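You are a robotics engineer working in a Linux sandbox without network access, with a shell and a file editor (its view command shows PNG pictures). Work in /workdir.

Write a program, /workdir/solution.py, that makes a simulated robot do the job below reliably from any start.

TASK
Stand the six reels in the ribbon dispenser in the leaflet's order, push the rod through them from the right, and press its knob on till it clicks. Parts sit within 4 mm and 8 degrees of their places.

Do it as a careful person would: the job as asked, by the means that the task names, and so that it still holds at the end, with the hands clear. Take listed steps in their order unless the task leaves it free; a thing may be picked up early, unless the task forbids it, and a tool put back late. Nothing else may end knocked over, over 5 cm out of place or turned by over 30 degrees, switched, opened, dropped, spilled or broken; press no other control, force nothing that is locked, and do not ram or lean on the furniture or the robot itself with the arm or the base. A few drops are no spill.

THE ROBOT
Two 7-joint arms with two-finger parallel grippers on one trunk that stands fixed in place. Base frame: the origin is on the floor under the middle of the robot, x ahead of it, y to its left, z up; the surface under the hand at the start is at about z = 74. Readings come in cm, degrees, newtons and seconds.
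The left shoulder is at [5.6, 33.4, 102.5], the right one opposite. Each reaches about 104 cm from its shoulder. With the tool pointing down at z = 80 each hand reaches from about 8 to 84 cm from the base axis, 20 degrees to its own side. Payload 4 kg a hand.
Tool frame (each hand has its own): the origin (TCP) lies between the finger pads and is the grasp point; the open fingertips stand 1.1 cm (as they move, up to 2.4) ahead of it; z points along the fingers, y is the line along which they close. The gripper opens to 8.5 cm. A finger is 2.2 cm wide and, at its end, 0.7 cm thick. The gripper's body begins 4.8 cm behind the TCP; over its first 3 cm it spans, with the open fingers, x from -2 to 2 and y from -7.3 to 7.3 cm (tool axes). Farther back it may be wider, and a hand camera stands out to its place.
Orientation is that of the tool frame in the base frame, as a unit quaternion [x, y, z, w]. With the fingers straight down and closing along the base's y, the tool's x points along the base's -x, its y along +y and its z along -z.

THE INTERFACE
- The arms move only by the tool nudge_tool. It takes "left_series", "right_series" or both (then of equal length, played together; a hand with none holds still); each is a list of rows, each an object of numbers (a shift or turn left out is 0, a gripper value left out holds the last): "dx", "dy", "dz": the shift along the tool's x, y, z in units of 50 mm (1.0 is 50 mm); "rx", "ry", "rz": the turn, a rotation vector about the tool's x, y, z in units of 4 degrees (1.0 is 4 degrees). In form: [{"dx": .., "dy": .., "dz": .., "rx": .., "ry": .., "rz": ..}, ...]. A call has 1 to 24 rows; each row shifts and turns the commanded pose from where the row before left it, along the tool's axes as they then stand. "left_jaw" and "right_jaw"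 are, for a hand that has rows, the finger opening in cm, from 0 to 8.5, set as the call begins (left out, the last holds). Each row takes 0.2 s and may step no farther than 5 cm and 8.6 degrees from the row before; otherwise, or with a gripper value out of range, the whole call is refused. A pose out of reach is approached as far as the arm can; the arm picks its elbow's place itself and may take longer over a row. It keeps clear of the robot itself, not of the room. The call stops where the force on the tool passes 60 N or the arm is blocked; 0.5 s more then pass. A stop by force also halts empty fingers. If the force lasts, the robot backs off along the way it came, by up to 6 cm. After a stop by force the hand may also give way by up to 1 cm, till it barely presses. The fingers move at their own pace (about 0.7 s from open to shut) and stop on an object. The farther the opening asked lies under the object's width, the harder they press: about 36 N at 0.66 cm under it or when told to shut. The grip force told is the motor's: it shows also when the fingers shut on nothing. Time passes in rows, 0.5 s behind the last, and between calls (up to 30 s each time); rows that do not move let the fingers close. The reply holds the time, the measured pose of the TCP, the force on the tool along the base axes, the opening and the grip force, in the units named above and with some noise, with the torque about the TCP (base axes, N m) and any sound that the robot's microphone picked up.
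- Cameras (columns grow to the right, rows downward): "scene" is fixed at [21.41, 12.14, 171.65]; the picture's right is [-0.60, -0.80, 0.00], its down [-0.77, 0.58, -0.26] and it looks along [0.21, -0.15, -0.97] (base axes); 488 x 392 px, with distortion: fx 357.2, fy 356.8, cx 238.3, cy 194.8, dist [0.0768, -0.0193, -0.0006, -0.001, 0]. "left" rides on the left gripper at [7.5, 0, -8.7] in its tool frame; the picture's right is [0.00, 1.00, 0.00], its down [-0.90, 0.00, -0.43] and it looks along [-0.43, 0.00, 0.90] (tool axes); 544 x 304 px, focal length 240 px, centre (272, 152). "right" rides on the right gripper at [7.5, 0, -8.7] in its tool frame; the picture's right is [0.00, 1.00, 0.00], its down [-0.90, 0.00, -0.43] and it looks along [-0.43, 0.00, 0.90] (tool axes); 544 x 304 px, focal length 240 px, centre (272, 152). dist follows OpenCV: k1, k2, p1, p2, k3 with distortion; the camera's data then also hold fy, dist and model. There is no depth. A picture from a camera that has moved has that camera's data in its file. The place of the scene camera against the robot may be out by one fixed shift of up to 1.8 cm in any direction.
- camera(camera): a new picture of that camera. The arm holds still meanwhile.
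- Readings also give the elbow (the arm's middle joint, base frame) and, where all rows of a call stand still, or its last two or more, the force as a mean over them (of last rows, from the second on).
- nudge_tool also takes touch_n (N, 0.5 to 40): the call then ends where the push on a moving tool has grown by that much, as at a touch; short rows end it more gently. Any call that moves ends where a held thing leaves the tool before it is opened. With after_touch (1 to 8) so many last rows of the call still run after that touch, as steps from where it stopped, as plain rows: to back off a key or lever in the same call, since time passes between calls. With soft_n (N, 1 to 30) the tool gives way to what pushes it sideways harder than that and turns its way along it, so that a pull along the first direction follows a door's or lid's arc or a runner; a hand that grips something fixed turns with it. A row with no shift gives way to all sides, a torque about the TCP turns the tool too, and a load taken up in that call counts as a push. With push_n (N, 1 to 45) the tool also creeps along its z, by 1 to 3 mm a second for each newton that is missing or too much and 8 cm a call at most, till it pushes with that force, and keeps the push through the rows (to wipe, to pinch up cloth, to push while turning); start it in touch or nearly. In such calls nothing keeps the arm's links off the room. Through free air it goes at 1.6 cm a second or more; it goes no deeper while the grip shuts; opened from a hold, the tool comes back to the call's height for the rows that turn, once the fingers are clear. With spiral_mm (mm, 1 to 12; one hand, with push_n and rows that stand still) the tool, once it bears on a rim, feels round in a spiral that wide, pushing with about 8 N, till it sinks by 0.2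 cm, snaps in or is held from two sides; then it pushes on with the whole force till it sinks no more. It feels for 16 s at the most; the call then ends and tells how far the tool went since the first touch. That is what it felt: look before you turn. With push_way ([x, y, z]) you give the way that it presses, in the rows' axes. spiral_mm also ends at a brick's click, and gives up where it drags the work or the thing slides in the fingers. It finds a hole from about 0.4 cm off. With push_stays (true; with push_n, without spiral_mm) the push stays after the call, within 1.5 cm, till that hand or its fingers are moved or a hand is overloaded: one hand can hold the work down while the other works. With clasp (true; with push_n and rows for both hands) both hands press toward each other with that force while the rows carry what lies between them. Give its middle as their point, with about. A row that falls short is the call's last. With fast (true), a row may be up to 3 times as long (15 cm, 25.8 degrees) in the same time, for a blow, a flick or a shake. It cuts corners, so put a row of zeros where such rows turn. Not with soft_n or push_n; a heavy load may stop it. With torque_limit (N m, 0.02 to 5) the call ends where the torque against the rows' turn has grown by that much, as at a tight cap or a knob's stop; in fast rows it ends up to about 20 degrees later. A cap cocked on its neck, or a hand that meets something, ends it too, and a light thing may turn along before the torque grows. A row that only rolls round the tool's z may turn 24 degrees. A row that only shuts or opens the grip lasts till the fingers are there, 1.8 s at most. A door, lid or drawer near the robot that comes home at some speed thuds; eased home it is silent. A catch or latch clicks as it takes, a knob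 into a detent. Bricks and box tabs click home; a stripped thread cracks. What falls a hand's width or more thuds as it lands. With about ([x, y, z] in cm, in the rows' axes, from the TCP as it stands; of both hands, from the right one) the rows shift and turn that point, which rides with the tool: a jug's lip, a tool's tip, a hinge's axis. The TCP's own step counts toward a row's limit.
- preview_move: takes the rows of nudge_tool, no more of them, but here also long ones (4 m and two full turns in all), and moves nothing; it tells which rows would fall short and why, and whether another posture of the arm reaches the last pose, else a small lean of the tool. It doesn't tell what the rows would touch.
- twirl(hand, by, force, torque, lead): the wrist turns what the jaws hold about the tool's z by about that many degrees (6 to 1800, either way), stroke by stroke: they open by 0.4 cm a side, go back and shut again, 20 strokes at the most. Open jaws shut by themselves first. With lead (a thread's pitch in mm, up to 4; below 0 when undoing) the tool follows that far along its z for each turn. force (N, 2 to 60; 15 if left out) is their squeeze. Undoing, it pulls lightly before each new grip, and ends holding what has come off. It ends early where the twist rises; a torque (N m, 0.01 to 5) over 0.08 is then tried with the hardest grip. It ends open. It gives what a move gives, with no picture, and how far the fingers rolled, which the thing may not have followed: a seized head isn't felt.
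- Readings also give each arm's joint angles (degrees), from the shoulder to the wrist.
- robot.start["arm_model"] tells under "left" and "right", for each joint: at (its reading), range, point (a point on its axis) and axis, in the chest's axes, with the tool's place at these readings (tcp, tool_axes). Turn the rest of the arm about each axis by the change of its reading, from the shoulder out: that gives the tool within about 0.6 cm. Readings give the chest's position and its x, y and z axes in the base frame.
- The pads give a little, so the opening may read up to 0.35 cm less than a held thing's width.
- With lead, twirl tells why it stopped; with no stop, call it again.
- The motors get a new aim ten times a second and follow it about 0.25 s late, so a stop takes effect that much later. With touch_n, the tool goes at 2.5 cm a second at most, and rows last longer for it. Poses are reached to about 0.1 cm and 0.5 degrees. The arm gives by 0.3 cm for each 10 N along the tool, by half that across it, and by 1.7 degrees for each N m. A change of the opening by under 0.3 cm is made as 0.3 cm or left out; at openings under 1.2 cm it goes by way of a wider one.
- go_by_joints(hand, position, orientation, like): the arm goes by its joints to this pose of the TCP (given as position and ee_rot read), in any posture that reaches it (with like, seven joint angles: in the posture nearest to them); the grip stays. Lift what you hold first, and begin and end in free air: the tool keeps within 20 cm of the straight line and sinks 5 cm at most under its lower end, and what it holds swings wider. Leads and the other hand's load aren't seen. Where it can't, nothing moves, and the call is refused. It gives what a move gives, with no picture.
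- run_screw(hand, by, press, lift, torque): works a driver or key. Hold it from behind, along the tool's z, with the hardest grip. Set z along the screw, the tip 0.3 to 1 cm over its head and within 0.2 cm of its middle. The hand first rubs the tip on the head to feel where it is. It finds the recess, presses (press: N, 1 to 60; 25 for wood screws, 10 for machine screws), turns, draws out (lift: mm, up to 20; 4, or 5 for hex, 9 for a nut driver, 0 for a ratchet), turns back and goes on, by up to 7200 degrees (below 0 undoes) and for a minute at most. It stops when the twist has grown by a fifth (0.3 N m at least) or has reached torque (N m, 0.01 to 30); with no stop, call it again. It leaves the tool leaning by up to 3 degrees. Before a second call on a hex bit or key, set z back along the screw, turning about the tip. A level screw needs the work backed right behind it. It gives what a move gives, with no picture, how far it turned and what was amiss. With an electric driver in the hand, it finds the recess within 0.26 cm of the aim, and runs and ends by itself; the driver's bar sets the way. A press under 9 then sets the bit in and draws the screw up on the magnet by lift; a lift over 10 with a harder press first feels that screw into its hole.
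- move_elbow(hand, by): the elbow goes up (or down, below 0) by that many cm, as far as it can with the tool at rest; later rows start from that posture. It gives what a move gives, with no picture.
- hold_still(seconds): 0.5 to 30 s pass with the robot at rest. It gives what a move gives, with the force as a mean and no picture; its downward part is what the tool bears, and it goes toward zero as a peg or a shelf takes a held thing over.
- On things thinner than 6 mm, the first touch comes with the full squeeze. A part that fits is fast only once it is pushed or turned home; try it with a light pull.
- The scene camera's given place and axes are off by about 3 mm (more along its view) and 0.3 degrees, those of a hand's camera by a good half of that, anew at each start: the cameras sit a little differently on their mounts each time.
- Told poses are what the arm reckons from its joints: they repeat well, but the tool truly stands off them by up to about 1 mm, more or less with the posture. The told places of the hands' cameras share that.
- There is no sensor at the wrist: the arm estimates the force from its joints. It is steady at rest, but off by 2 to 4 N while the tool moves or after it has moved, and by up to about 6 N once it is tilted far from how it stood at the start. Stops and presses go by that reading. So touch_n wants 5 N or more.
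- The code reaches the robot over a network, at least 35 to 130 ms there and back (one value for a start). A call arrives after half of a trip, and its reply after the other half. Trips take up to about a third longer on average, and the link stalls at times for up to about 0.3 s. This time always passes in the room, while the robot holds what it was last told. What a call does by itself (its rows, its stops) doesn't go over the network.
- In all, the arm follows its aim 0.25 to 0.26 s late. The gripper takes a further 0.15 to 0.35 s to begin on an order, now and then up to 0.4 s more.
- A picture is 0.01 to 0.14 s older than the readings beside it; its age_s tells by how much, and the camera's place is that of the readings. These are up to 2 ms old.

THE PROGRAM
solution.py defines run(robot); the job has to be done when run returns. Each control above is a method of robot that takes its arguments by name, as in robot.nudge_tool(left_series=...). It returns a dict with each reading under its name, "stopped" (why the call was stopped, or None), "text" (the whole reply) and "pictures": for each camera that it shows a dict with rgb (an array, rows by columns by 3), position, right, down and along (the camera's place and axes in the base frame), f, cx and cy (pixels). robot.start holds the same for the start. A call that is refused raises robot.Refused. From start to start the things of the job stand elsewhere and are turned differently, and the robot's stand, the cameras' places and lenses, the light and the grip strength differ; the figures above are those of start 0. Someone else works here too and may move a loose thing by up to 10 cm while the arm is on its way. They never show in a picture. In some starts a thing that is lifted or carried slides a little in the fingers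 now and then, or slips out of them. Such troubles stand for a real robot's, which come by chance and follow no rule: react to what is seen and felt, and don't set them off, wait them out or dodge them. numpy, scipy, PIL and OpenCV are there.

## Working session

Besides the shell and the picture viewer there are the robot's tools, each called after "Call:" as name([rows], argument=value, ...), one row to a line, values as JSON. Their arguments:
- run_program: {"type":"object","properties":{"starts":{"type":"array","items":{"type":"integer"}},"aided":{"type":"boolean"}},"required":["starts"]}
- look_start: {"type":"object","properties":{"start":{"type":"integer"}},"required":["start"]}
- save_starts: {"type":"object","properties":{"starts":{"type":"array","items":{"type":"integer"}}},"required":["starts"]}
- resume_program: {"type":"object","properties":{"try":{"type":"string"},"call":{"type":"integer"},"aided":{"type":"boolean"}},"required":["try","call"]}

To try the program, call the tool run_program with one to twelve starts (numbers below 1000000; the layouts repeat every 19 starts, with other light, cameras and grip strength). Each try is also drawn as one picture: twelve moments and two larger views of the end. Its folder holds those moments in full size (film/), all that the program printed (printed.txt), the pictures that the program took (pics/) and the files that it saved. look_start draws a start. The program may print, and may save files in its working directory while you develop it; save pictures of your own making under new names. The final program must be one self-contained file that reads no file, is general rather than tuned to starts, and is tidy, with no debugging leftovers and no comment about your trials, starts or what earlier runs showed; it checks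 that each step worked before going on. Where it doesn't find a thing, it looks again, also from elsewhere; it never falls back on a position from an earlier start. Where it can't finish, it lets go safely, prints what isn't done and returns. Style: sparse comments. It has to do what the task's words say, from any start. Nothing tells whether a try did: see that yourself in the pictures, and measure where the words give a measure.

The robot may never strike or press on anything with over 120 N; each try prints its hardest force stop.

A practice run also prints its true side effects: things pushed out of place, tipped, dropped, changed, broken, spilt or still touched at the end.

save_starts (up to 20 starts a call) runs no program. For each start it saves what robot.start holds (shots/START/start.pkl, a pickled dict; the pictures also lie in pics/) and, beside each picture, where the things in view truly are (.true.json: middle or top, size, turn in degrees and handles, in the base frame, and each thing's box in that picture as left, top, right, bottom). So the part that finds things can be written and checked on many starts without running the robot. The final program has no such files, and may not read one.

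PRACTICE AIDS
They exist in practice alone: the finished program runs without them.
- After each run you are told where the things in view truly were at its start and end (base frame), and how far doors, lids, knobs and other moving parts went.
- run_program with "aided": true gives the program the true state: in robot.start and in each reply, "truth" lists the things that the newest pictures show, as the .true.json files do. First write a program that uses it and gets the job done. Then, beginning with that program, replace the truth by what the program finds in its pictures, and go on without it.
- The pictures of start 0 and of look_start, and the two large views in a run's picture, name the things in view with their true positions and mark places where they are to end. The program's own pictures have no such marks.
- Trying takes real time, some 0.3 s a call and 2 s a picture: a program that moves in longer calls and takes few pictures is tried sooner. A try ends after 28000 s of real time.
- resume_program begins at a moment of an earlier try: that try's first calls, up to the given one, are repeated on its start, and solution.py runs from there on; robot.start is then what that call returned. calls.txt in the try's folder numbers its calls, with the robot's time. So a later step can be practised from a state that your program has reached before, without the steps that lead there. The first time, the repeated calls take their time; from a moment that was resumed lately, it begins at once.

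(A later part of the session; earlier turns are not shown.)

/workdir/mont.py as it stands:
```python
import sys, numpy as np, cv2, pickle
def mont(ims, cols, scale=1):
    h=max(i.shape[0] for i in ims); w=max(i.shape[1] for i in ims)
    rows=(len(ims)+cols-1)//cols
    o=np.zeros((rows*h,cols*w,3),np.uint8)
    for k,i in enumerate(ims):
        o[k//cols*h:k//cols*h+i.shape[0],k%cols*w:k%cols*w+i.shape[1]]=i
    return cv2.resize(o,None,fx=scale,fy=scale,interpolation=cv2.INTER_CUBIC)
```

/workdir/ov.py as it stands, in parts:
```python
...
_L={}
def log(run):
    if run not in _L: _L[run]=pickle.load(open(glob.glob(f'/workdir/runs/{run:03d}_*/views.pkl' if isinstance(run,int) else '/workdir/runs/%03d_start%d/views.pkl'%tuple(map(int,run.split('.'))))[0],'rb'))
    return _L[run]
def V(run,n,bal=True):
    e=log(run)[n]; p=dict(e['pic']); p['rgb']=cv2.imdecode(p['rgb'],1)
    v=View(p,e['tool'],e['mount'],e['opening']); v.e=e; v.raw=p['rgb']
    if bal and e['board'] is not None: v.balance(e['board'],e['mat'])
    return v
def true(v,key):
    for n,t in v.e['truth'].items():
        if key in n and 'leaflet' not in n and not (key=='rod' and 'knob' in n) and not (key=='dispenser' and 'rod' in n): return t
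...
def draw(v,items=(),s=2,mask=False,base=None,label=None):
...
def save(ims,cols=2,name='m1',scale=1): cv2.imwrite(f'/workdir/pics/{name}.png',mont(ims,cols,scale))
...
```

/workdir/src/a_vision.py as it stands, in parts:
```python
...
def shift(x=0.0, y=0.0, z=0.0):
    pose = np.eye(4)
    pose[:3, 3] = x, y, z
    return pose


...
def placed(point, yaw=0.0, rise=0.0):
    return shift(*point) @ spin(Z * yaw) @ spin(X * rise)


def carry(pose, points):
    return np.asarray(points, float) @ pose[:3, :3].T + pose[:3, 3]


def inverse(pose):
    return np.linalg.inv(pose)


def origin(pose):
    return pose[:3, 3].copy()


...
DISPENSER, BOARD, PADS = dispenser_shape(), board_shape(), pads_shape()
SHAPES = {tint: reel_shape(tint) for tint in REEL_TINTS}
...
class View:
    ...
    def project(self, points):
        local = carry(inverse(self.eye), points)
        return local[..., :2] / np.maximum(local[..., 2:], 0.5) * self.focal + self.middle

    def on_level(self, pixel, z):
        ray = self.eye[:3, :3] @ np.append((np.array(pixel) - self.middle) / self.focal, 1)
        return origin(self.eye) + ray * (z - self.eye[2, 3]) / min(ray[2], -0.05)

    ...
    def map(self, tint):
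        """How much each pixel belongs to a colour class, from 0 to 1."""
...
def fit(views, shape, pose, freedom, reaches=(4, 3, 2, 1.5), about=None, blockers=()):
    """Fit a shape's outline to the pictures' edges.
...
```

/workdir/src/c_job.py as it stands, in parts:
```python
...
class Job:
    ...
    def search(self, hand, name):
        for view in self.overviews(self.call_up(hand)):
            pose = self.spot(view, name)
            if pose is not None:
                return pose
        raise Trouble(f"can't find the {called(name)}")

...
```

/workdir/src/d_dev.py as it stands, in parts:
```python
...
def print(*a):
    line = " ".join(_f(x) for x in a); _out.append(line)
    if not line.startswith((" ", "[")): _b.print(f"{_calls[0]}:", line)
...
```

```bash
cd /workdir && grep -n "bring_rod" runs/058_start102/log.txt; awk '/bring_rod/{f=1} f' runs/058_start102/log.txt | head -130 | cut -c1-170
```

```text
76:[110] bring_rod
[110] bring_rod
   spot v26 rod [64.23 -7.76 76.38] yaw 0.3 rise -0.1 TRUE [64.3, -21.8, 76.6] -179.0 90
[115] take right rod
   set_jaw 0.96 1.77 19.20
   follow_dispenser (v28) ([ 72.44 -14.23  78.43] yaw 0.6 rise 0.0, 0.88) TRUE [72.3, -14.3, 77.3] -90.0 0
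[124] thread_rod
   follow_dispenser (v29, v30) ([ 72.33 -14.19  78.43] yaw 0.4 rise 0.0, 0.80) TRUE [72.3, -14.3, 77.3] -90.0 0
   find_dispenser (v29, v30) ([ 72.33 -14.2   78.43] yaw 0.3 rise -0.0, 0.79) TRUE [72.3, -14.3, 77.3] -90.0 0
   measure_rod [  0.24 -14.32  -0.01] yaw -0.0 rise -0.0
   follow_dispenser (v31, v32) ([ 72.6  -14.31  78.43] yaw 0.5 rise 0.0, 0.78) TRUE [72.3, -14.3, 77.3] -90.0 0
   find_dispenser (v31, v32) ([ 72.6  -14.31  78.43] yaw 0.5 rise -0.0, 0.78) TRUE [72.3, -14.3, 77.3] -90.0 0
   measure_rod [ -0.42 -12.49   0.29] yaw 0.1 rise 0.1
   follow_dispenser (v33, v34) ([ 72.62 -14.31  78.43] yaw 0.5 rise 0.0, 0.68) TRUE [72.3, -14.3, 77.3] -90.0 0
   find_dispenser (v33, v34) ([ 72.31 -14.21  78.43] yaw 0.3 rise -0.0, 0.80) TRUE [72.3, -14.3, 77.3] -90.0 0
   measure_rod [  0.36 -12.81  -0.26] yaw 0.3 rise -0.0
   follow_dispenser (v35, v36) ([ 72.65 -14.31  78.43] yaw 0.4 rise -0.0, 0.78) TRUE [72.3, -14.3, 77.3] -90.0 0
   find_dispenser (v35, v36) ([ 72.65 -14.31  78.43] yaw 0.4 rise -0.0, 0.78) TRUE [72.3, -14.3, 77.3] -90.0 0
   measure_rod [ -0.37 -12.49   0.11] yaw 0.1 rise 0.1
   slide right -10.70 -11.03 (-0.80, -5.50, 1.20)
   shove v37 v38 0.96
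   feed_rod (-1, -10.70) False -11.99 [ 72.64 -13.34  78.43] TRUE [72.3, -13.3, 77.3] -90.0 0
   slide right -12.50 -12.13 (0.80, -1.70, -0.50)
   follow_dispenser (v39, v40) ([ 72.27 -13.22  78.43] yaw 0.4 rise -0.0, 0.80) TRUE [72.3, -13.3, 77.3] -90.0 0
   find_dispenser (v39, v40) ([ 72.58 -13.32  78.43] yaw 0.4 rise -0.0, 0.79) TRUE [72.3, -13.3, 77.3] -90.0 0
   measure_rod [  0.28 -12.63  -0.3 ] yaw 0.1 rise -0.1
   follow_dispenser (v41, v42) ([ 72.56 -13.32  78.43] yaw 0.5 rise -0.0, 0.79) TRUE [72.3, -13.3, 77.3] -90.0 0
   find_dispenser (v41, v42) ([ 72.56 -13.32  78.43] yaw 0.5 rise -0.0, 0.79) TRUE [72.3, -13.3, 77.3] -90.0 0
   measure_rod [ -0.33 -12.39   0.32] yaw 0.0 rise 0.2
   follow_dispenser (v43, v44) ([ 72.56 -13.33  78.43] yaw 0.6 rise -0.0, 0.79) TRUE [72.3, -13.3, 77.3] -90.0 0
   find_dispenser (v43, v44) ([ 72.25 -13.22  78.43] yaw 0.4 rise -0.0, 0.82) TRUE [72.3, -13.3, 77.3] -90.0 0
   measure_rod [ -0.   -12.53  -0.01] yaw -0.0 rise -0.0
   slide right -10.70 -10.95 (-0.70, -5.30, 0.10)
   shove v45 v46 1.30
   feed_rod (-1, -10.70) False -12.25 [ 72.55 -12.04  78.43] TRUE [72.2, -12.0, 77.3] -90.0 0
   slide right -12.50 -12.25 (-0.30, -3.20, -0.10)
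   follow_dispenser (v47, v48) ([ 72.46 -12.02  78.43] yaw 0.3 rise -0.0, 0.81) TRUE [72.2, -12.0, 77.3] -90.0 0
   find_dispenser (v47, v48) ([ 72.46 -12.02  78.43] yaw 0.4 rise -0.0, 0.80) TRUE [72.2, -12.0, 77.3] -90.0 0
   measure_rod [  0.03 -12.49   0.03] yaw 0.1 rise -0.2
   follow_dispenser (v49, v50) ([ 72.47 -12.01  78.43] yaw 0.4 rise -0.0, 0.77) TRUE [72.2, -12.0, 77.3] -90.0 0
   find_dispenser (v49, v50) ([ 72.16 -11.91  78.43] yaw 0.3 rise -0.0, 0.78) TRUE [72.2, -12.0, 77.3] -90.0 0
   measure_rod [ -0.15 -12.42   0.22] yaw 0.0 rise -0.2
   slide right -10.70 -10.90 (-0.50, -4.00, -1.00)
   shove v51 v52 1.42
   feed_rod (-1, -10.70) False -12.32 [ 72.46 -10.59  78.43] TRUE [72.2, -10.5, 77.3] -89.0 0
   slide right -12.50 -12.32 (-0.40, -3.20, -1.10)
   follow_dispenser (v53, v54) ([ 72.52 -10.51  78.43] yaw 1.3 rise -0.0, 0.71) TRUE [72.2, -10.5, 77.3] -89.0 0
   find_dispenser (v53, v54) ([ 72.52 -10.51  78.43] yaw 1.3 rise -0.0, 0.71) TRUE [72.2, -10.5, 77.3] -89.0 0
   measure_rod [  0.01 -12.46   0.15] yaw -1.5 rise -0.1
   follow_dispenser (v55, v56) ([ 72.54 -10.53  78.43] yaw 1.3 rise -0.0, 0.77) TRUE [72.2, -10.5, 77.3] -89.0 0
   find_dispenser (v55, v56) ([ 72.24 -10.42  78.43] yaw 1.3 rise -0.0, 0.84) TRUE [72.2, -10.5, 77.3] -89.0 0
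   measure_rod [  0.21 -12.58  -0.15] yaw 0.3 rise 0.1
   follow_dispenser (v57, v58) ([ 72.54 -10.54  78.43] yaw 1.3 rise -0.0, 0.79) TRUE [72.2, -10.5, 77.3] -89.0 0
   find_dispenser (v57, v58) ([ 72.54 -10.54  78.43] yaw 1.3 rise -0.0, 0.79) TRUE [72.2, -10.5, 77.3] -89.0 0
   measure_rod [ -0.4  -12.46   0.12] yaw -0.3 rise -0.2
   follow_dispenser (v59, v60) ([ 72.53 -10.51  78.43] yaw 1.3 rise -0.0, 0.81) TRUE [72.2, -10.5, 77.3] -89.0 0
   find_dispenser (v59, v60) ([ 72.53 -10.51  78.43] yaw 1.3 rise 0.0, 0.81) TRUE [72.2, -10.5, 77.3] -89.0 0
   measure_rod [ -0.19 -12.48   0.11] yaw 0.0 rise 0.2
   slide right -10.70 -10.69 (-1.00, -0.40, -1.40)
   shove v61 v62 0.01
   feed_rod (-1, -10.70) True -10.70 [ 72.53 -10.5   78.43] TRUE [72.2, -10.4, 77.3] -89.0 0
   slide right -4 -4.02 (0.70, -1.20, 1.40)
   shove v63 v64 0.01
   slide right 3 2.95 (-1.40, -1.60, 0.90)
   shove v63 v65 0.02
   slide right 10.30 9.92 (-2.10, -5.80, 2.50)
   shove v63 v66 0.01
   feed_rod (1, -4, 3, 10.30) True 9.93 [ 72.53 -10.49  78.43] TRUE [72.2, -10.4, 77.3] -89.0 0
   slide right 11.70 11.45 (1.00, -8.10, 2.80)
   shove v67 v68 1.43
   feed_rod (1, 11.70, 12.85) False 10.02 [72.5  -9.06 78.43] TRUE [72.2, -8.9, 77.3] -89.0 0
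   filled v69 brass 0.00
   slide right 10.30 10.44 (-0.60, -7.70, 1.40)
   follow_dispenser (v70, v71) ([72.12 -8.52 78.43] yaw 1.3 rise -0.0, 0.72) TRUE [72.2, -8.5, 77.3] -89.0 0
   find_dispenser (v70, v71) ([72.07 -8.51 78.43] yaw 1.2 rise -0.0, 0.64) TRUE [72.2, -8.5, 77.3] -89.0 0
   measure_tip [-0.01  9.92  0.44] yaw 0.4 rise 0.9 believed [ 0.22  9.92 -0.18] TRUE [72.3, -11.7, 78.6] -175.0 89
   follow_dispenser (v72, v73) ([72.04 -8.01 78.43] yaw 1.1 rise -0.0, 0.78) TRUE [72.1, -8.0, 77.3] -89.0 0
   find_dispenser (v72, v73) ([72.04 -8.01 78.43] yaw 1.2 rise -0.0, 0.78) TRUE [72.1, -8.0, 77.3] -89.0 0
   measure_tip [-0.03  9.92  0.5 ] yaw 0.1 rise 1.1 believed [ 0.02  9.92 -0.08] TRUE [72.1, -11.2, 78.6] -176.0 89
   follow_dispenser (v74, v75) ([71.97 -7.45 78.43] yaw 1.3 rise -0.0, 0.76) TRUE [72.0, -7.5, 77.3] -89.0 0
   find_dispenser (v74, v75) ([71.97 -7.45 78.43] yaw 1.3 rise 0.0, 0.76) TRUE [72.0, -7.5, 77.3] -89.0 0
   measure_tip [-0.01  9.74  0.23] yaw 0.1 rise 0.2 believed [0.06 9.74 0.07] TRUE [72.0, -10.8, 78.6] -178.0 90
   follow_dispenser (v76, v77) ([71.97 -7.45 78.43] yaw 1.5 rise 0.0, 0.76) TRUE [72.0, -7.5, 77.3] -89.0 0
   find_dispenser (v76, v77) ([71.97 -7.45 78.43] yaw 1.5 rise 0.0, 0.76) TRUE [72.0, -7.5, 77.3] -89.0 0
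   measure_tip [ 0.   10.31  0.14] yaw 0.3 rise 0.3 believed [ 0.02 10.31  0.17] TRUE [72.1, -10.2, 78.5] -177.0 90
   slide right 11.70 11.39 (3.40, -2.70, 3.50)
   shove v78 v79 0.00
   slide right 12.85 12.44 (0.70, -5.40, 4.80)
   shove v78 v80 0.44
   feed_rod (1, 11.70, 12.85) False 12.00 [71.96 -7.   78.43] TRUE [71.9, -7.0, 77.3] -89.0 0
   filled v81 brass 1.00
[366] press_knob
[366] take_knob
   spot v82 knob [63.83  3.19 75.63] yaw -5.2 rise 90.0 TRUE [63.9, 2.8, 76.2] 160.0 93
[372] take left knob
   set_jaw 1.20 2.00 24.90
   knob_in_hand [-0.49  0.01  2.  ]
   knob_in_hand [-0.45  0.01  1.94]
   tip_aside 0.03
      !387 ["stopped in row 6 (left hand): the force on the tool changed by as much as was asked; the commanded pose now lies on the row's line, as far along as the tool 
   slide left 12.37 13.11 (-0.60, 0.90, -1.10)
   knob_in_hand [-0.45  0.    1.94]
   tip_aside 0.12
      !396 ["stopped in row 4 (left hand): the force on the tool changed by as much as was asked; the commanded pose now lies on the row's line, as far along as the tool 
   slide left 12.39 12.93 (-1.30, -0.30, 0.60)
   knob_in_hand [-0.45  0.01  1.94]
   tip_aside 0.08
      !404 ["stopped in row 3 (left hand): the force on the tool changed by as much as was asked; the commanded pose now lies on the row's line, as far along as the tool 
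   slide left 12.19 13.45 (-1.40, 3.30, 3.10)
   knob_in_hand [-0.44  0.01  1.92]
   tip_aside 0.12
   slide left 11.91 12.41 (-1.60, 3.40, -2.50)
   knob_in_hand [-0.45  0.01  1.93]
   tip_aside 0.02
      !419 ["stopped in row 3 (left hand): the force on the tool changed by as much as was asked; the commanded pose now lies on the row's line, as far along as the tool 
   slide left 11.70 12.93 (0.90, -1.70, 0.70)
   knob_in_hand [-0.42  0.01  1.9 ]
   tip_aside 0.01
      !427 ["stopped in row 4 (left hand): the force on the tool changed by as much as was asked; the commanded pose now lies on the row's line, as far along as the tool 
   slide left 11.25 12.40 (-1.70, -1.90, -0.30)
   knob_in_hand [-0.43  0.01  1.91]
   tip_aside 0.31
      !436 ["stopped in row 4 (left hand): the force on the tool changed by as much as was asked; the commanded pose now lies on the row's line, as far along as the tool 
   slide left 10.93 11.87 (0.40, 0.20, -1.40)
Setback: the knob doesn't click on.
[436] put_back left
   set_jaw 3.70 3.65 0.10
[441] thread_rod
   follow_dispenser (v93) ([71.64 -7.97 78.43] yaw 1.7 rise 0.0, 0.83) TRUE [71.7, -8.0, 77.3] -88.0 0
   slide right 11.70 11.64 (-1.00, -0.20, -0.30)
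   shove v94 v95 -0.00
```

```bash
cd /workdir && python3 - <<'E'
from ov import *
L=log('58.102')
for n in (26,27): print(n,L[n]['side'],origin(L[n]['tool']),L[n]['joints'])
for n in (28,29,30,37,63,66,69,78,80,84,85,86,90):
    e=L[n]; print(n,e['side'],origin(e['tool']),e['joints'],origin(e['held']['right'][1]))
E
grep "^      !" runs/058_start102/log.txt | sed 's/\["stopped.*\]\? \[\([^]]*\]\) \[/ [\1 [/' | cut -c1-330 | head -20; grep calibrate runs/058_start102/log.txt; grep -n "^36[0-9]\|^38[0-9]" runs/058_start102/calls.txt | cut -c1-250 | head -20
```

```text
26 right [ 64.68 -27.12  87.39] [-11.5, 52.0, -37.5, 67.3, 30.7, 70.4, 154.7]
27 right [ 64.37 -26.76  88.38] [8.0, 45.5, 4.2, 68.2, -3.2, 66.7, -3.6]
28 left [ 68.15 -10.86  91.86] [23.9, 56.6, -30.0, 48.8, 28.3, 57.6, 132.1] [64.23 -7.73 82.85]
29 left [ 68.7  -22.43  86.35] [32.6, 63.8, -25.6, 47.5, 32.5, 39.8, 121.8] [ 72.54 -28.53  78.38]
30 left [ 68.7  -22.42  86.37] [44.6, 61.3, 9.6, 48.4, -13.5, 37.5, -35.3] [ 72.52 -28.51  78.37]
37 left [ 68.9  -22.79  86.63] [38.7, 65.3, -10.4, 37.8, 12.3, 47.8, 132.6] [ 72.72 -26.74  78.43]
63 left [70.38 -0.27 87.82] [36.9, 59.5, 22.2, 42.7, -14.1, 69.3, -24.3] [ 72.58 -21.22  78.41]
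66 left [70.37 -0.26 87.81] [36.9, 59.5, 22.1, 42.8, -14.1, 69.2, -24.2] [72.1  -0.56 78.42]
69 left [70.37 -0.27 87.81] [36.9, 59.5, 22.1, 42.8, -14.1, 69.2, -24.2] [72.17  0.96 78.32]
78 left [69.81  2.75 87.81] [36.8, 56.3, 24.2, 50.4, -16.1, 65.4, -20.4] [71.75  2.86 78.46]
80 left [69.81  2.74 87.82] [36.8, 56.3, 24.2, 50.4, -16.1, 65.4, -20.4] [71.75  5.   78.22]
84 left [63.84  3.25 83.71] [41.9, 60.6, 39.9, 53.5, -35.1, 75.6, -100.0] [71.74  5.08 78.21]
85 left [63.98  3.42 78.34] [40.8, 63.2, 37.7, 58.4, -38.8, 68.0, -95.8] [71.68  5.11 78.28]
86 left [71.49  8.31 80.51] [33.6, 67.4, 40.8, 43.8, -37.5, 74.1, -97.6] [71.68  5.12 78.27]
90 left [71.48  7.57 80.24] [33.5, 67.5, 38.9, 43.3, -36.0, 73.5, -98.4] [71.77  4.71 78.19]
      !387  [34.0, 69.0, 40.9, 39.5, -37.0, 76.4, -101.1] [13.5, 57.2, 17.6, 64.8, -32.0, 54.6, -75.5]
      !396  [34.0, 68.8, 40.4, 39.6, -36.7, 76.0, -101.1] [13.4, 57.2, 17.6, 64.8, -32.0, 54.6, -75.4]
      !404  [33.7, 68.3, 39.7, 41.3, -36.5, 74.9, -100.3] [13.1, 57.2, 17.6, 64.8, -32.0, 54.7, -75.1]
      !419  [33.5, 68.8, 38.7, 40.2, -35.7, 75.2, -100.4] [12.7, 57.2, 17.7, 64.8, -31.7, 54.8, -74.8]
      !427  [33.6, 69.2, 38.9, 38.0, -35.1, 76.3, -102.6] [12.5, 57.1, 17.8, 64.8, -31.7, 54.7, -74.9]
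      !436  [33.7, 69.3, 38.3, 37.5, -34.9, 76.7, -103.0] [12.6, 57.2, 17.8, 64.8, -31.6, 54.8, -74.7]
      !471  [33.9, 69.1, 40.2, 39.2, -36.7, 76.4, -101.6] [13.7, 57.4, 18.0, 64.3, -31.5, 54.8, -75.9]
      !479  [34.1, 68.6, 39.7, 40.0, -36.3, 75.5, -101.1] [13.6, 57.3, 18.0, 64.5, -31.5, 54.7, -75.8]
      !489  [34.0, 69.3, 39.6, 38.9, -35.7, 76.0, -102.5] [13.1, 57.3, 17.9, 64.6, -31.5, 54.7, -75.3]
      !497  [33.7, 68.7, 38.9, 38.9, -35.4, 76.2, -102.0] [12.7, 57.3, 17.8, 64.6, -31.5, 54.8, -74.9]
      !506  [33.4, 69.7, 38.5, 37.4, -35.2, 76.5, -103.3] [12.7, 57.2, 18.0, 64.6, -31.4, 54.8, -75.0]
      !514  [33.3, 69.3, 37.8, 37.6, -35.0, 76.1, -102.7] [12.6, 57.2, 17.9, 64.7, -31.4, 54.7, -74.9]
      !522  [33.4, 70.1, 37.9, 35.6, -34.3, 77.5, -104.3] [12.6, 57.3, 18.0, 64.5, -31.3, 54.8, -74.9]
      !556  [33.7, 69.4, 39.5, 37.6, -35.8, 76.9, -101.9] [13.3, 57.4, 18.1, 64.3, -31.3, 54.7, -75.8]
      !564  [33.8, 69.2, 39.1, 37.9, -35.4, 76.4, -102.2] [13.2, 57.4, 18.0, 64.4, -31.3, 54.7, -75.6]
      !572  [33.4, 69.4, 38.4, 38.3, -35.1, 76.0, -102.0] [12.9, 57.4, 18.0, 64.4, -31.3, 54.7, -75.3]
      !579  [33.5, 68.7, 38.3, 37.8, -34.4, 76.6, -102.7] [12.4, 57.4, 18.1, 64.6, -31.3, 54.7, -75.1]
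      !589  [33.8, 70.2, 37.8, 36.1, -34.1, 77.0, -104.1] [11.9, 57.3, 18.1, 64.6, -31.2, 54.8, -74.6]
      !599  [36.3, 67.4, 38.1, 43.1, -33.6, 70.1, -102.7] [11.6, 57.4, 18.1, 64.6, -31.2, 54.8, -74.5]
      !609  [36.8, 66.9, 37.8, 44.2, -33.1, 69.2, -102.6] [11.5, 57.3, 18.3, 64.7, -31.1, 54.7, -74.6]
   calibrate left [-0.08 -0.01  0.04] 2
   calibrate right [-0.15  0.23 -0.15] 9
360:360 593.4 s nudge_tool
361:361 593.5 s camera
362:362 595.2 s nudge_tool
363:363 595.3 s camera
364:364 597.0 s nudge_tool
365:365 597.1 s camera
366:366 597.3 s camera
367:367 601.6 s nudge_tool
368:368 601.7 s camera
369:369 605.2 s nudge_tool
380:380 622.0 s nudge_tool
381:381 623.2 s nudge_tool
382:382 624.5 s nudge_tool
383:383 625.7 s nudge_tool
384:384 626.9 s nudge_tool
385:385 628.2 s nudge_tool
386:386 629.4 s nudge_tool
387:387 631.2 s nudge_tool
388:388 632.5 s nudge_tool
389:389 632.6 s camera
```

View /workdir/runs/058_start102/film.png

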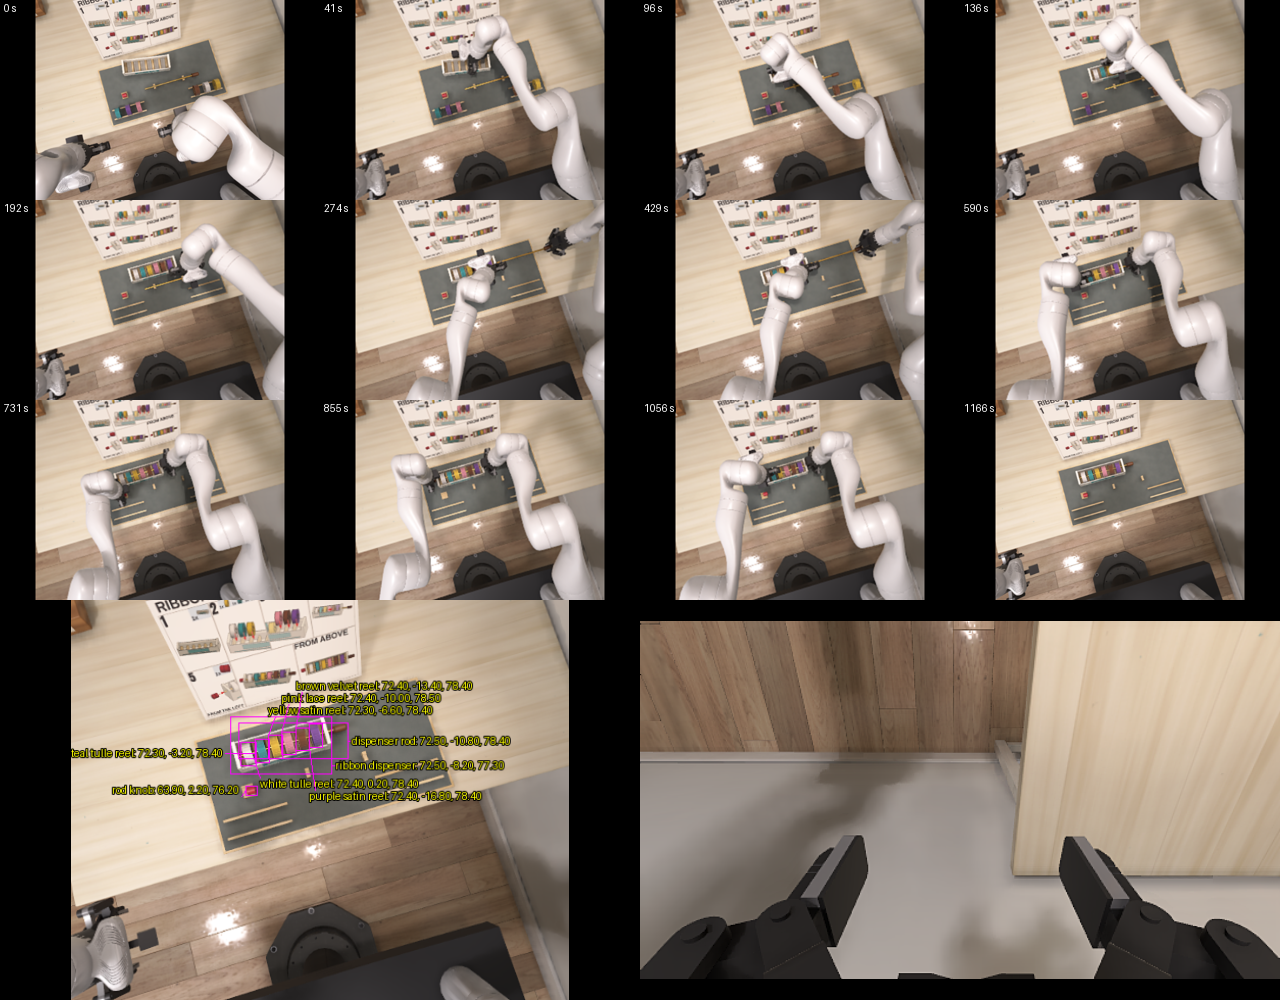

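```bash
cd /workdir && cat > t41.py <<'E'
from ov import *
run='58.102'; vs=[V(run,31),V(run,32)]
e=vs[0].e; cont=[(SHAPES[e['order'][i]],shift(0,(2.5-i)*3.4)) for i in e['seated']]
d0=placed((72.3,-14.3,e['dispenser'][2,3]),0.4)
res=[]
for x in (-0.4,-0.2,0,0.2,0.4):
  for zf in (0.1,0.4):
    st=d0@shift(x)
    p,s=fit(vs,DISPENSER,st,[0.3,0.3,zf,0,0,1.5],(3,2,1.5,1.5),blockers=[(sh,st@q) for sh,q in cont]); print(x,zf,origin(p),round(s,2)); res.append(p)
ims=[]
for v in vs:
    for x in (-0.3,0,0.3):
        st=d0@shift(x); p,s=fit([v],DISPENSER,st,[0.1]*6,(2,1.5,1.2),v.eye,[(sh,st@q) for sh,q in cont]); print('single',x,origin(p),round(s,2))
    for p in (res[4],res[8]):
        im=draw(v,[(DISPENSER,p,[(sh,p@q) for sh,q in cont])],s=3); c=(v.project(carry(d0,(0,-8,0)))*3).astype(int); ims.append(im[max(0,c[1]-200):c[1]+200,max(0,c[0]-400):c[0]+400])
save(ims,2)
E
python3 t41.py
```

```text
-0.4 0.1 [ 71.95 -14.22  78.57] 0.66
-0.4 0.4 [ 71.95 -14.21  78.58] 0.65
-0.2 0.1 [ 71.96 -14.22  78.57] 0.67
-0.2 0.4 [ 71.95 -14.22  78.58] 0.66
0 0.1 [ 72.29 -14.2   78.6 ] 0.78
0 0.4 [ 72.29 -14.19  78.61] 0.77
0.2 0.1 [ 72.6  -14.31  78.35] 0.78
0.2 0.4 [ 72.6  -14.31  78.34] 0.78
0.4 0.1 [ 72.6  -14.31  78.35] 0.78
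0.4 0.4 [ 72.6  -14.31  78.34] 0.77
single -0.3 [ 71.95 -14.28  78.45] 0.67
single 0 [ 72.28 -14.28  78.46] 0.8
single 0.3 [ 72.6  -14.29  78.43] 0.67
single -0.3 [ 72.05 -14.25  78.47] 0.6
single 0 [ 72.34 -14.22  78.52] 0.67
single 0.3 [ 72.55 -14.29  78.39] 0.73
```

View /workdir/pics/m1.png

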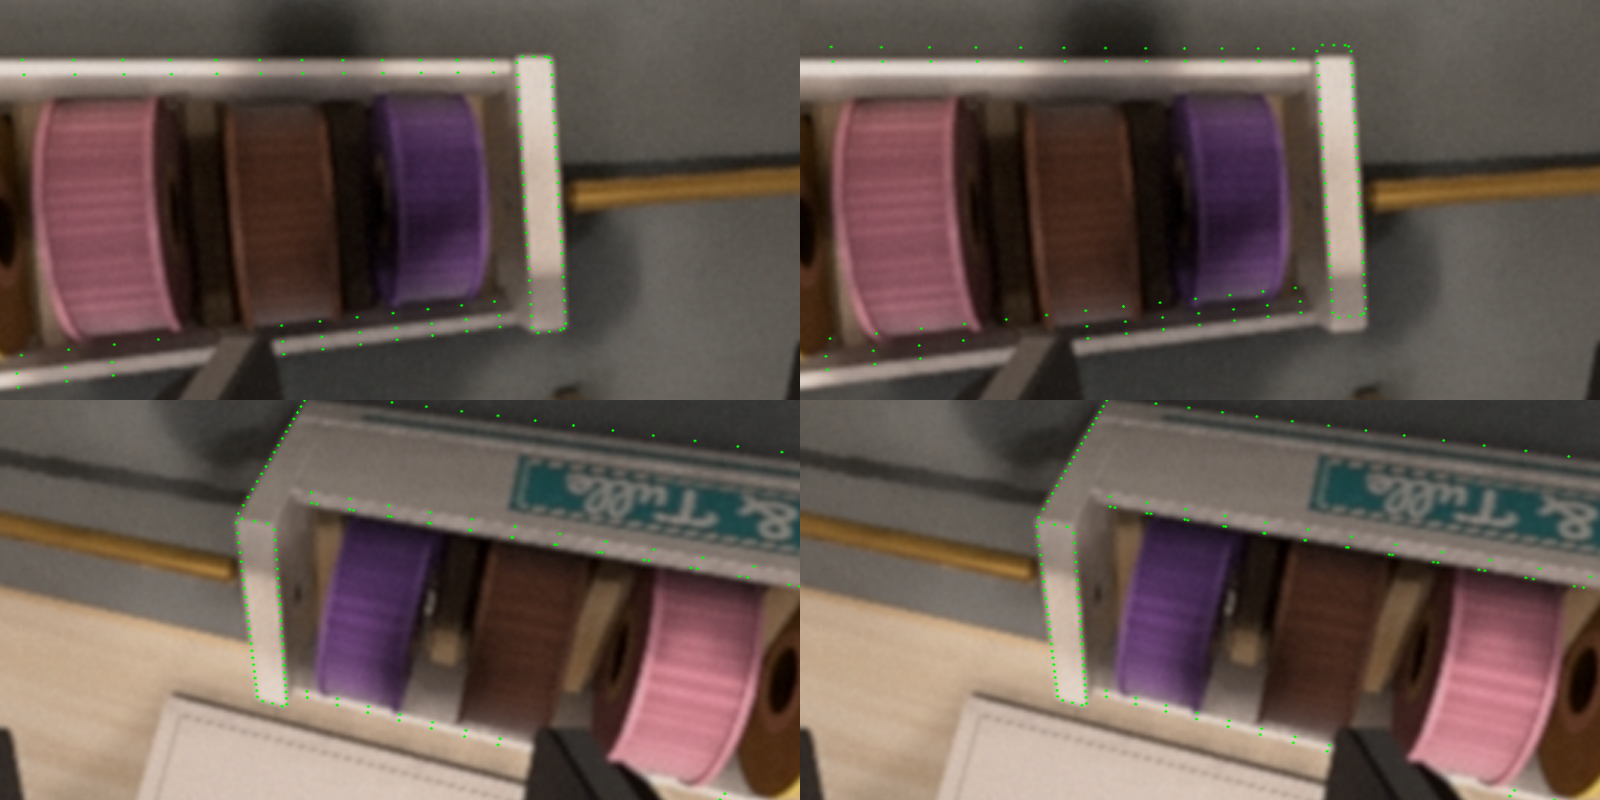

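```bash
cd /workdir && cat > t42.py <<'E'
from ov import *
from ov import _L
import re
def pairs(run):
    txt=open(glob.glob('runs/%03d_start%d/log.txt'%tuple(map(int,run.split('.'))))[0]).read().split('\n')
    for i,l in enumerate(txt):
        if 'measure_rod' in l or 'measure_tip' in l:
            for j in range(i-1,i-6,-1):
                m=re.search(r'follow_dispenser \(v(\d+), v(\d+)\)',txt[j])
                if m: yield int(m[1]),int(m[2]),l; break
if __name__=='__main__':
  for d in sorted(glob.glob('runs/048*')+glob.glob('runs/05[78]*')):
    run='%d.%s'%(int(d[5:8]),d.split('start')[1])
    if run in ('57.115','57.100','57.136'): continue
    for a,b,l in list(pairs(run))[:5]:
        vs=[V(run,a),V(run,b)]; e=vs[0].e
        cont=[(SHAPES[e['order'][i]],shift(0,(2.5-i)*3.4)) for i in e['seated']]
        t=true(vs[0],'dispenser'); d0=e['dispenser'].copy(); d0[:2,3]=t['centre'][:2]
        out=[]
        for v in vs:
            r={}
            for x in (-0.45,-0.3,-0.15,0,0.15,0.3,0.45):
                st=d0@shift(x); p,s=fit([v],DISPENSER,st,[0.1]*6,(2,1.5,1.2),v.eye,[(sh,st@q) for sh,q in cont])
                y=-11.7 if 'rod' in l else 10.3
                k=carry(inverse(d0),v.on_level(v.project(carry(p,(0,y,0))),d0[2,3]))[0]
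                r[round(k,2)]=round(s,2)
            best=max(r,key=r.get); rival=max([(s,k) for k,s in r.items() if abs(k-best)>0.17],default=(0,0))
            out.append('%5.2f %.2f (rival %5.2f %.2f)'%(best,r[best],rival[1],rival[0]))
        print(run,a,l.split()[0][8:],*out,sep=' | ')
    _L.clear()
E
python3 t42.py
```

```text
48.80 | 28 | rod | -0.10 0.76 (rival  0.13 0.57) | -0.09 0.86 (rival  0.22 0.67)
48.80 | 30 | rod | -0.08 0.85 (rival  0.23 0.68) | -0.08 0.75 (rival  0.27 0.57)
48.80 | 38 | tip |  0.08 0.73 (rival -0.22 0.58) |  0.05 0.93 (rival  0.36 0.61)
48.82 | 33 | rod |  0.10 0.76 (rival  0.42 0.54) | -0.03 0.77 (rival  0.31 0.53)
48.82 | 35 | rod |  0.00 0.80 (rival  0.32 0.64) |  0.05 0.71 (rival  0.40 0.52)
48.82 | 43 | tip |  0.13 0.69 (rival -0.18 0.50) | -0.02 0.77 (rival  0.35 0.51)
48.83 | 29 | rod |  0.13 0.77 (rival  0.45 0.64) | -0.01 0.88 (rival  0.31 0.73)
48.83 | 31 | rod | -0.01 0.88 (rival  0.31 0.72) |  0.10 0.76 (rival -0.28 0.61)
48.83 | 39 | tip |  0.03 0.72 (rival -0.28 0.64) |  0.01 0.90 (rival -0.31 0.60)
48.84 | 37 | rod | -0.05 0.81 (rival  0.26 0.59) | -0.02 0.83 (rival -0.32 0.58)
48.84 | 39 | rod |  0.01 0.90 (rival  0.32 0.65) | -0.12 0.78 (rival  0.24 0.58)
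48.84 | 47 | tip | -0.00 0.82 (rival  0.34 0.62) |  0.06 0.90 (rival  0.38 0.61)
48.85 | 28 | rod |  0.07 0.77 (rival  0.36 0.60) | -0.02 0.88 (rival  0.31 0.59)
48.85 | 30 | rod | -0.05 0.91 (rival  0.27 0.68) |  0.02 0.77 (rival  0.33 0.56)
48.85 | 38 | tip |  0.03 0.81 (rival -0.29 0.62) | -0.03 0.92 (rival  0.28 0.62)
48.86 | 31 | rod |  0.04 0.84 (rival  0.35 0.63) |  0.03 0.91 (rival  0.35 0.71)
48.86 | 33 | rod |  0.03 0.90 (rival  0.35 0.70) |  0.09 0.80 (rival  0.40 0.61)
48.86 | 41 | tip |  0.07 0.79 (rival  0.40 0.63) |  0.04 0.90 (rival -0.24 0.63)
48.87 | 28 | rod | -0.07 0.77 (rival  0.24 0.58) | -0.06 0.82 (rival  0.23 0.62)
48.87 | 30 | rod | -0.09 0.84 (rival  0.21 0.62) | -0.11 0.72 (rival  0.23 0.56)
48.87 | 38 | tip | -0.18 0.72 (rival -0.50 0.59) | -0.16 0.84 (rival  0.20 0.54)
48.88 | 28 | rod |  0.11 0.84 (rival  0.41 0.61) |  0.04 0.88 (rival  0.34 0.69)
48.88 | 30 | rod |  0.04 0.87 (rival  0.33 0.72) |  0.11 0.82 (rival  0.42 0.60)
48.88 | 38 | tip |  0.05 0.83 (rival -0.24 0.64) | -0.04 0.91 (rival  0.27 0.60)
48.89 | 30 | rod |  0.06 0.80 (rival  0.37 0.60) |  0.03 0.81 (rival  0.33 0.73)
48.89 | 32 | rod |  0.05 0.83 (rival  0.34 0.65) |  0.05 0.79 (rival  0.37 0.60)
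48.89 | 40 | tip | -0.03 0.72 (rival -0.35 0.60) | -0.01 0.86 (rival  0.31 0.57)
48.90 | 28 | rod |  0.04 0.80 (rival  0.36 0.55) |  0.01 0.82 (rival  0.33 0.67)
48.90 | 30 | rod | -0.00 0.81 (rival  0.33 0.55) |  0.07 0.72 (rival -0.24 0.53)
48.90 | 38 | tip |  0.01 0.67 (rival  0.38 0.51) | -0.03 0.92 (rival  0.29 0.60)
48.91 | 29 | rod | -0.02 0.78 (rival -0.33 0.51) |  0.11 0.83 (rival  0.39 0.64)
48.91 | 31 | rod |  0.08 0.85 (rival  0.37 0.60) |  0.01 0.71 (rival -0.34 0.52)
48.91 | 39 | tip |  0.01 0.75 (rival -0.30 0.51) |  0.07 0.84 (rival  0.36 0.60)
57.130 | 29 | rod |  0.03 0.78 (rival  0.33 0.56) | -0.08 0.85 (rival  0.26 0.67)
57.130 | 31 | rod | -0.04 0.87 (rival  0.29 0.67) |  0.01 0.80 (rival  0.31 0.56)
57.134 | 35 | rod |  0.07 0.82 (rival -0.41 0.61) |  0.04 0.91 (rival  0.38 0.68)
57.134 | 37 | rod |  0.07 0.91 (rival  0.39 0.68) |  0.08 0.80 (rival  0.39 0.58)
57.171 | 33 | rod |  0.05 0.81 (rival -0.24 0.56) | -0.00 0.95 (rival  0.33 0.69)
57.171 | 35 | rod |  0.03 0.93 (rival  0.34 0.66) |  0.04 0.81 (rival  0.34 0.57)
57.171 | 46 | tip |  0.06 0.77 (rival -0.21 0.63) |  0.04 0.95 (rival  0.38 0.64)
57.171 | 48 | tip |  0.05 0.94 (rival  0.38 0.67) |  0.05 0.81 (rival  0.38 0.61)
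57.238 | 32 | rod |  0.15 0.84 (rival  0.45 0.61) |  0.06 0.84 (rival  0.32 0.61)
57.238 | 34 | rod |  0.05 0.84 (rival  0.33 0.63) |  0.19 0.82 (rival  0.49 0.61)
57.81 | 29 | rod | -0.05 0.85 (rival  0.18 0.67) | -0.02 0.87 (rival  0.24 0.69)
57.81 | 31 | rod | -0.00 0.85 (rival  0.26 0.69) | -0.02 0.81 (rival -0.40 0.64)
58.100 | 29 | rod |  0.03 0.74 (rival  0.37 0.49) |  0.09 0.80 (rival  0.39 0.64)
58.100 | 31 | rod |  0.07 0.83 (rival  0.38 0.70) |  0.01 0.73 (rival  0.36 0.52)
58.100 | 42 | tip |  0.05 0.74 (rival -0.28 0.52) |  0.09 0.75 (rival  0.41 0.51)
58.100 | 44 | tip |  0.08 0.74 (rival  0.39 0.52) |  0.04 0.69 (rival -0.30 0.51)
58.102 | 29 | rod |  0.25 0.73 (rival -0.19 0.56) |  0.01 0.80 (rival -0.32 0.71)
58.102 | 31 | rod | -0.02 0.81 (rival -0.36 0.68) |  0.22 0.74 (rival -0.20 0.60)
58.102 | 33 | rod |  0.25 0.71 (rival -0.18 0.55) | -0.01 0.85 (rival -0.33 0.71)
58.102 | 35 | rod |  0.04 0.84 (rival -0.29 0.69) |  0.28 0.72 (rival -0.14 0.59)
58.102 | 39 | rod |  0.21 0.74 (rival -0.22 0.64) | -0.04 0.86 (rival -0.37 0.72)
58.115 | 34 | rod |  0.15 0.76 (rival  0.45 0.52) |  0.04 0.82 (rival  0.35 0.61)
58.115 | 36 | rod |  0.07 0.82 (rival  0.37 0.64) |  0.16 0.77 (rival  0.47 0.54)
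58.115 | 47 | tip |  0.24 0.77 (rival -0.52 0.54) |  0.12 0.89 (rival  0.44 0.63)
58.115 | 49 | tip |  0.12 0.89 (rival  0.43 0.58) |  0.22 0.82 (rival  0.57 0.56)
58.136 | 35 | rod |  0.10 0.77 (rival  0.41 0.57) |  0.06 0.89 (rival  0.34 0.67)
58.136 | 37 | rod |  0.05 0.88 (rival  0.38 0.61) |  0.09 0.82 (rival -0.27 0.56)
58.182 | 29 | rod |  0.10 0.78 (rival  0.41 0.60) | -0.01 0.85 (rival  0.27 0.72)
58.182 | 31 | rod | -0.03 0.89 (rival  0.26 0.74) |  0.08 0.79 (rival  0.38 0.57)
58.182 | 33 | rod |  0.08 0.78 (rival  0.38 0.58) | -0.01 0.87 (rival  0.28 0.74)
58.182 | 35 | rod |  0.01 0.86 (rival  0.30 0.71) |  0.07 0.81 (rival  0.38 0.57)
58.190 | 30 | rod |  0.07 0.77 (rival -0.27 0.54) |  0.02 0.88 (rival  0.34 0.63)
58.190 | 32 | rod |  0.01 0.86 (rival  0.32 0.61) |  0.04 0.78 (rival -0.24 0.56)
```

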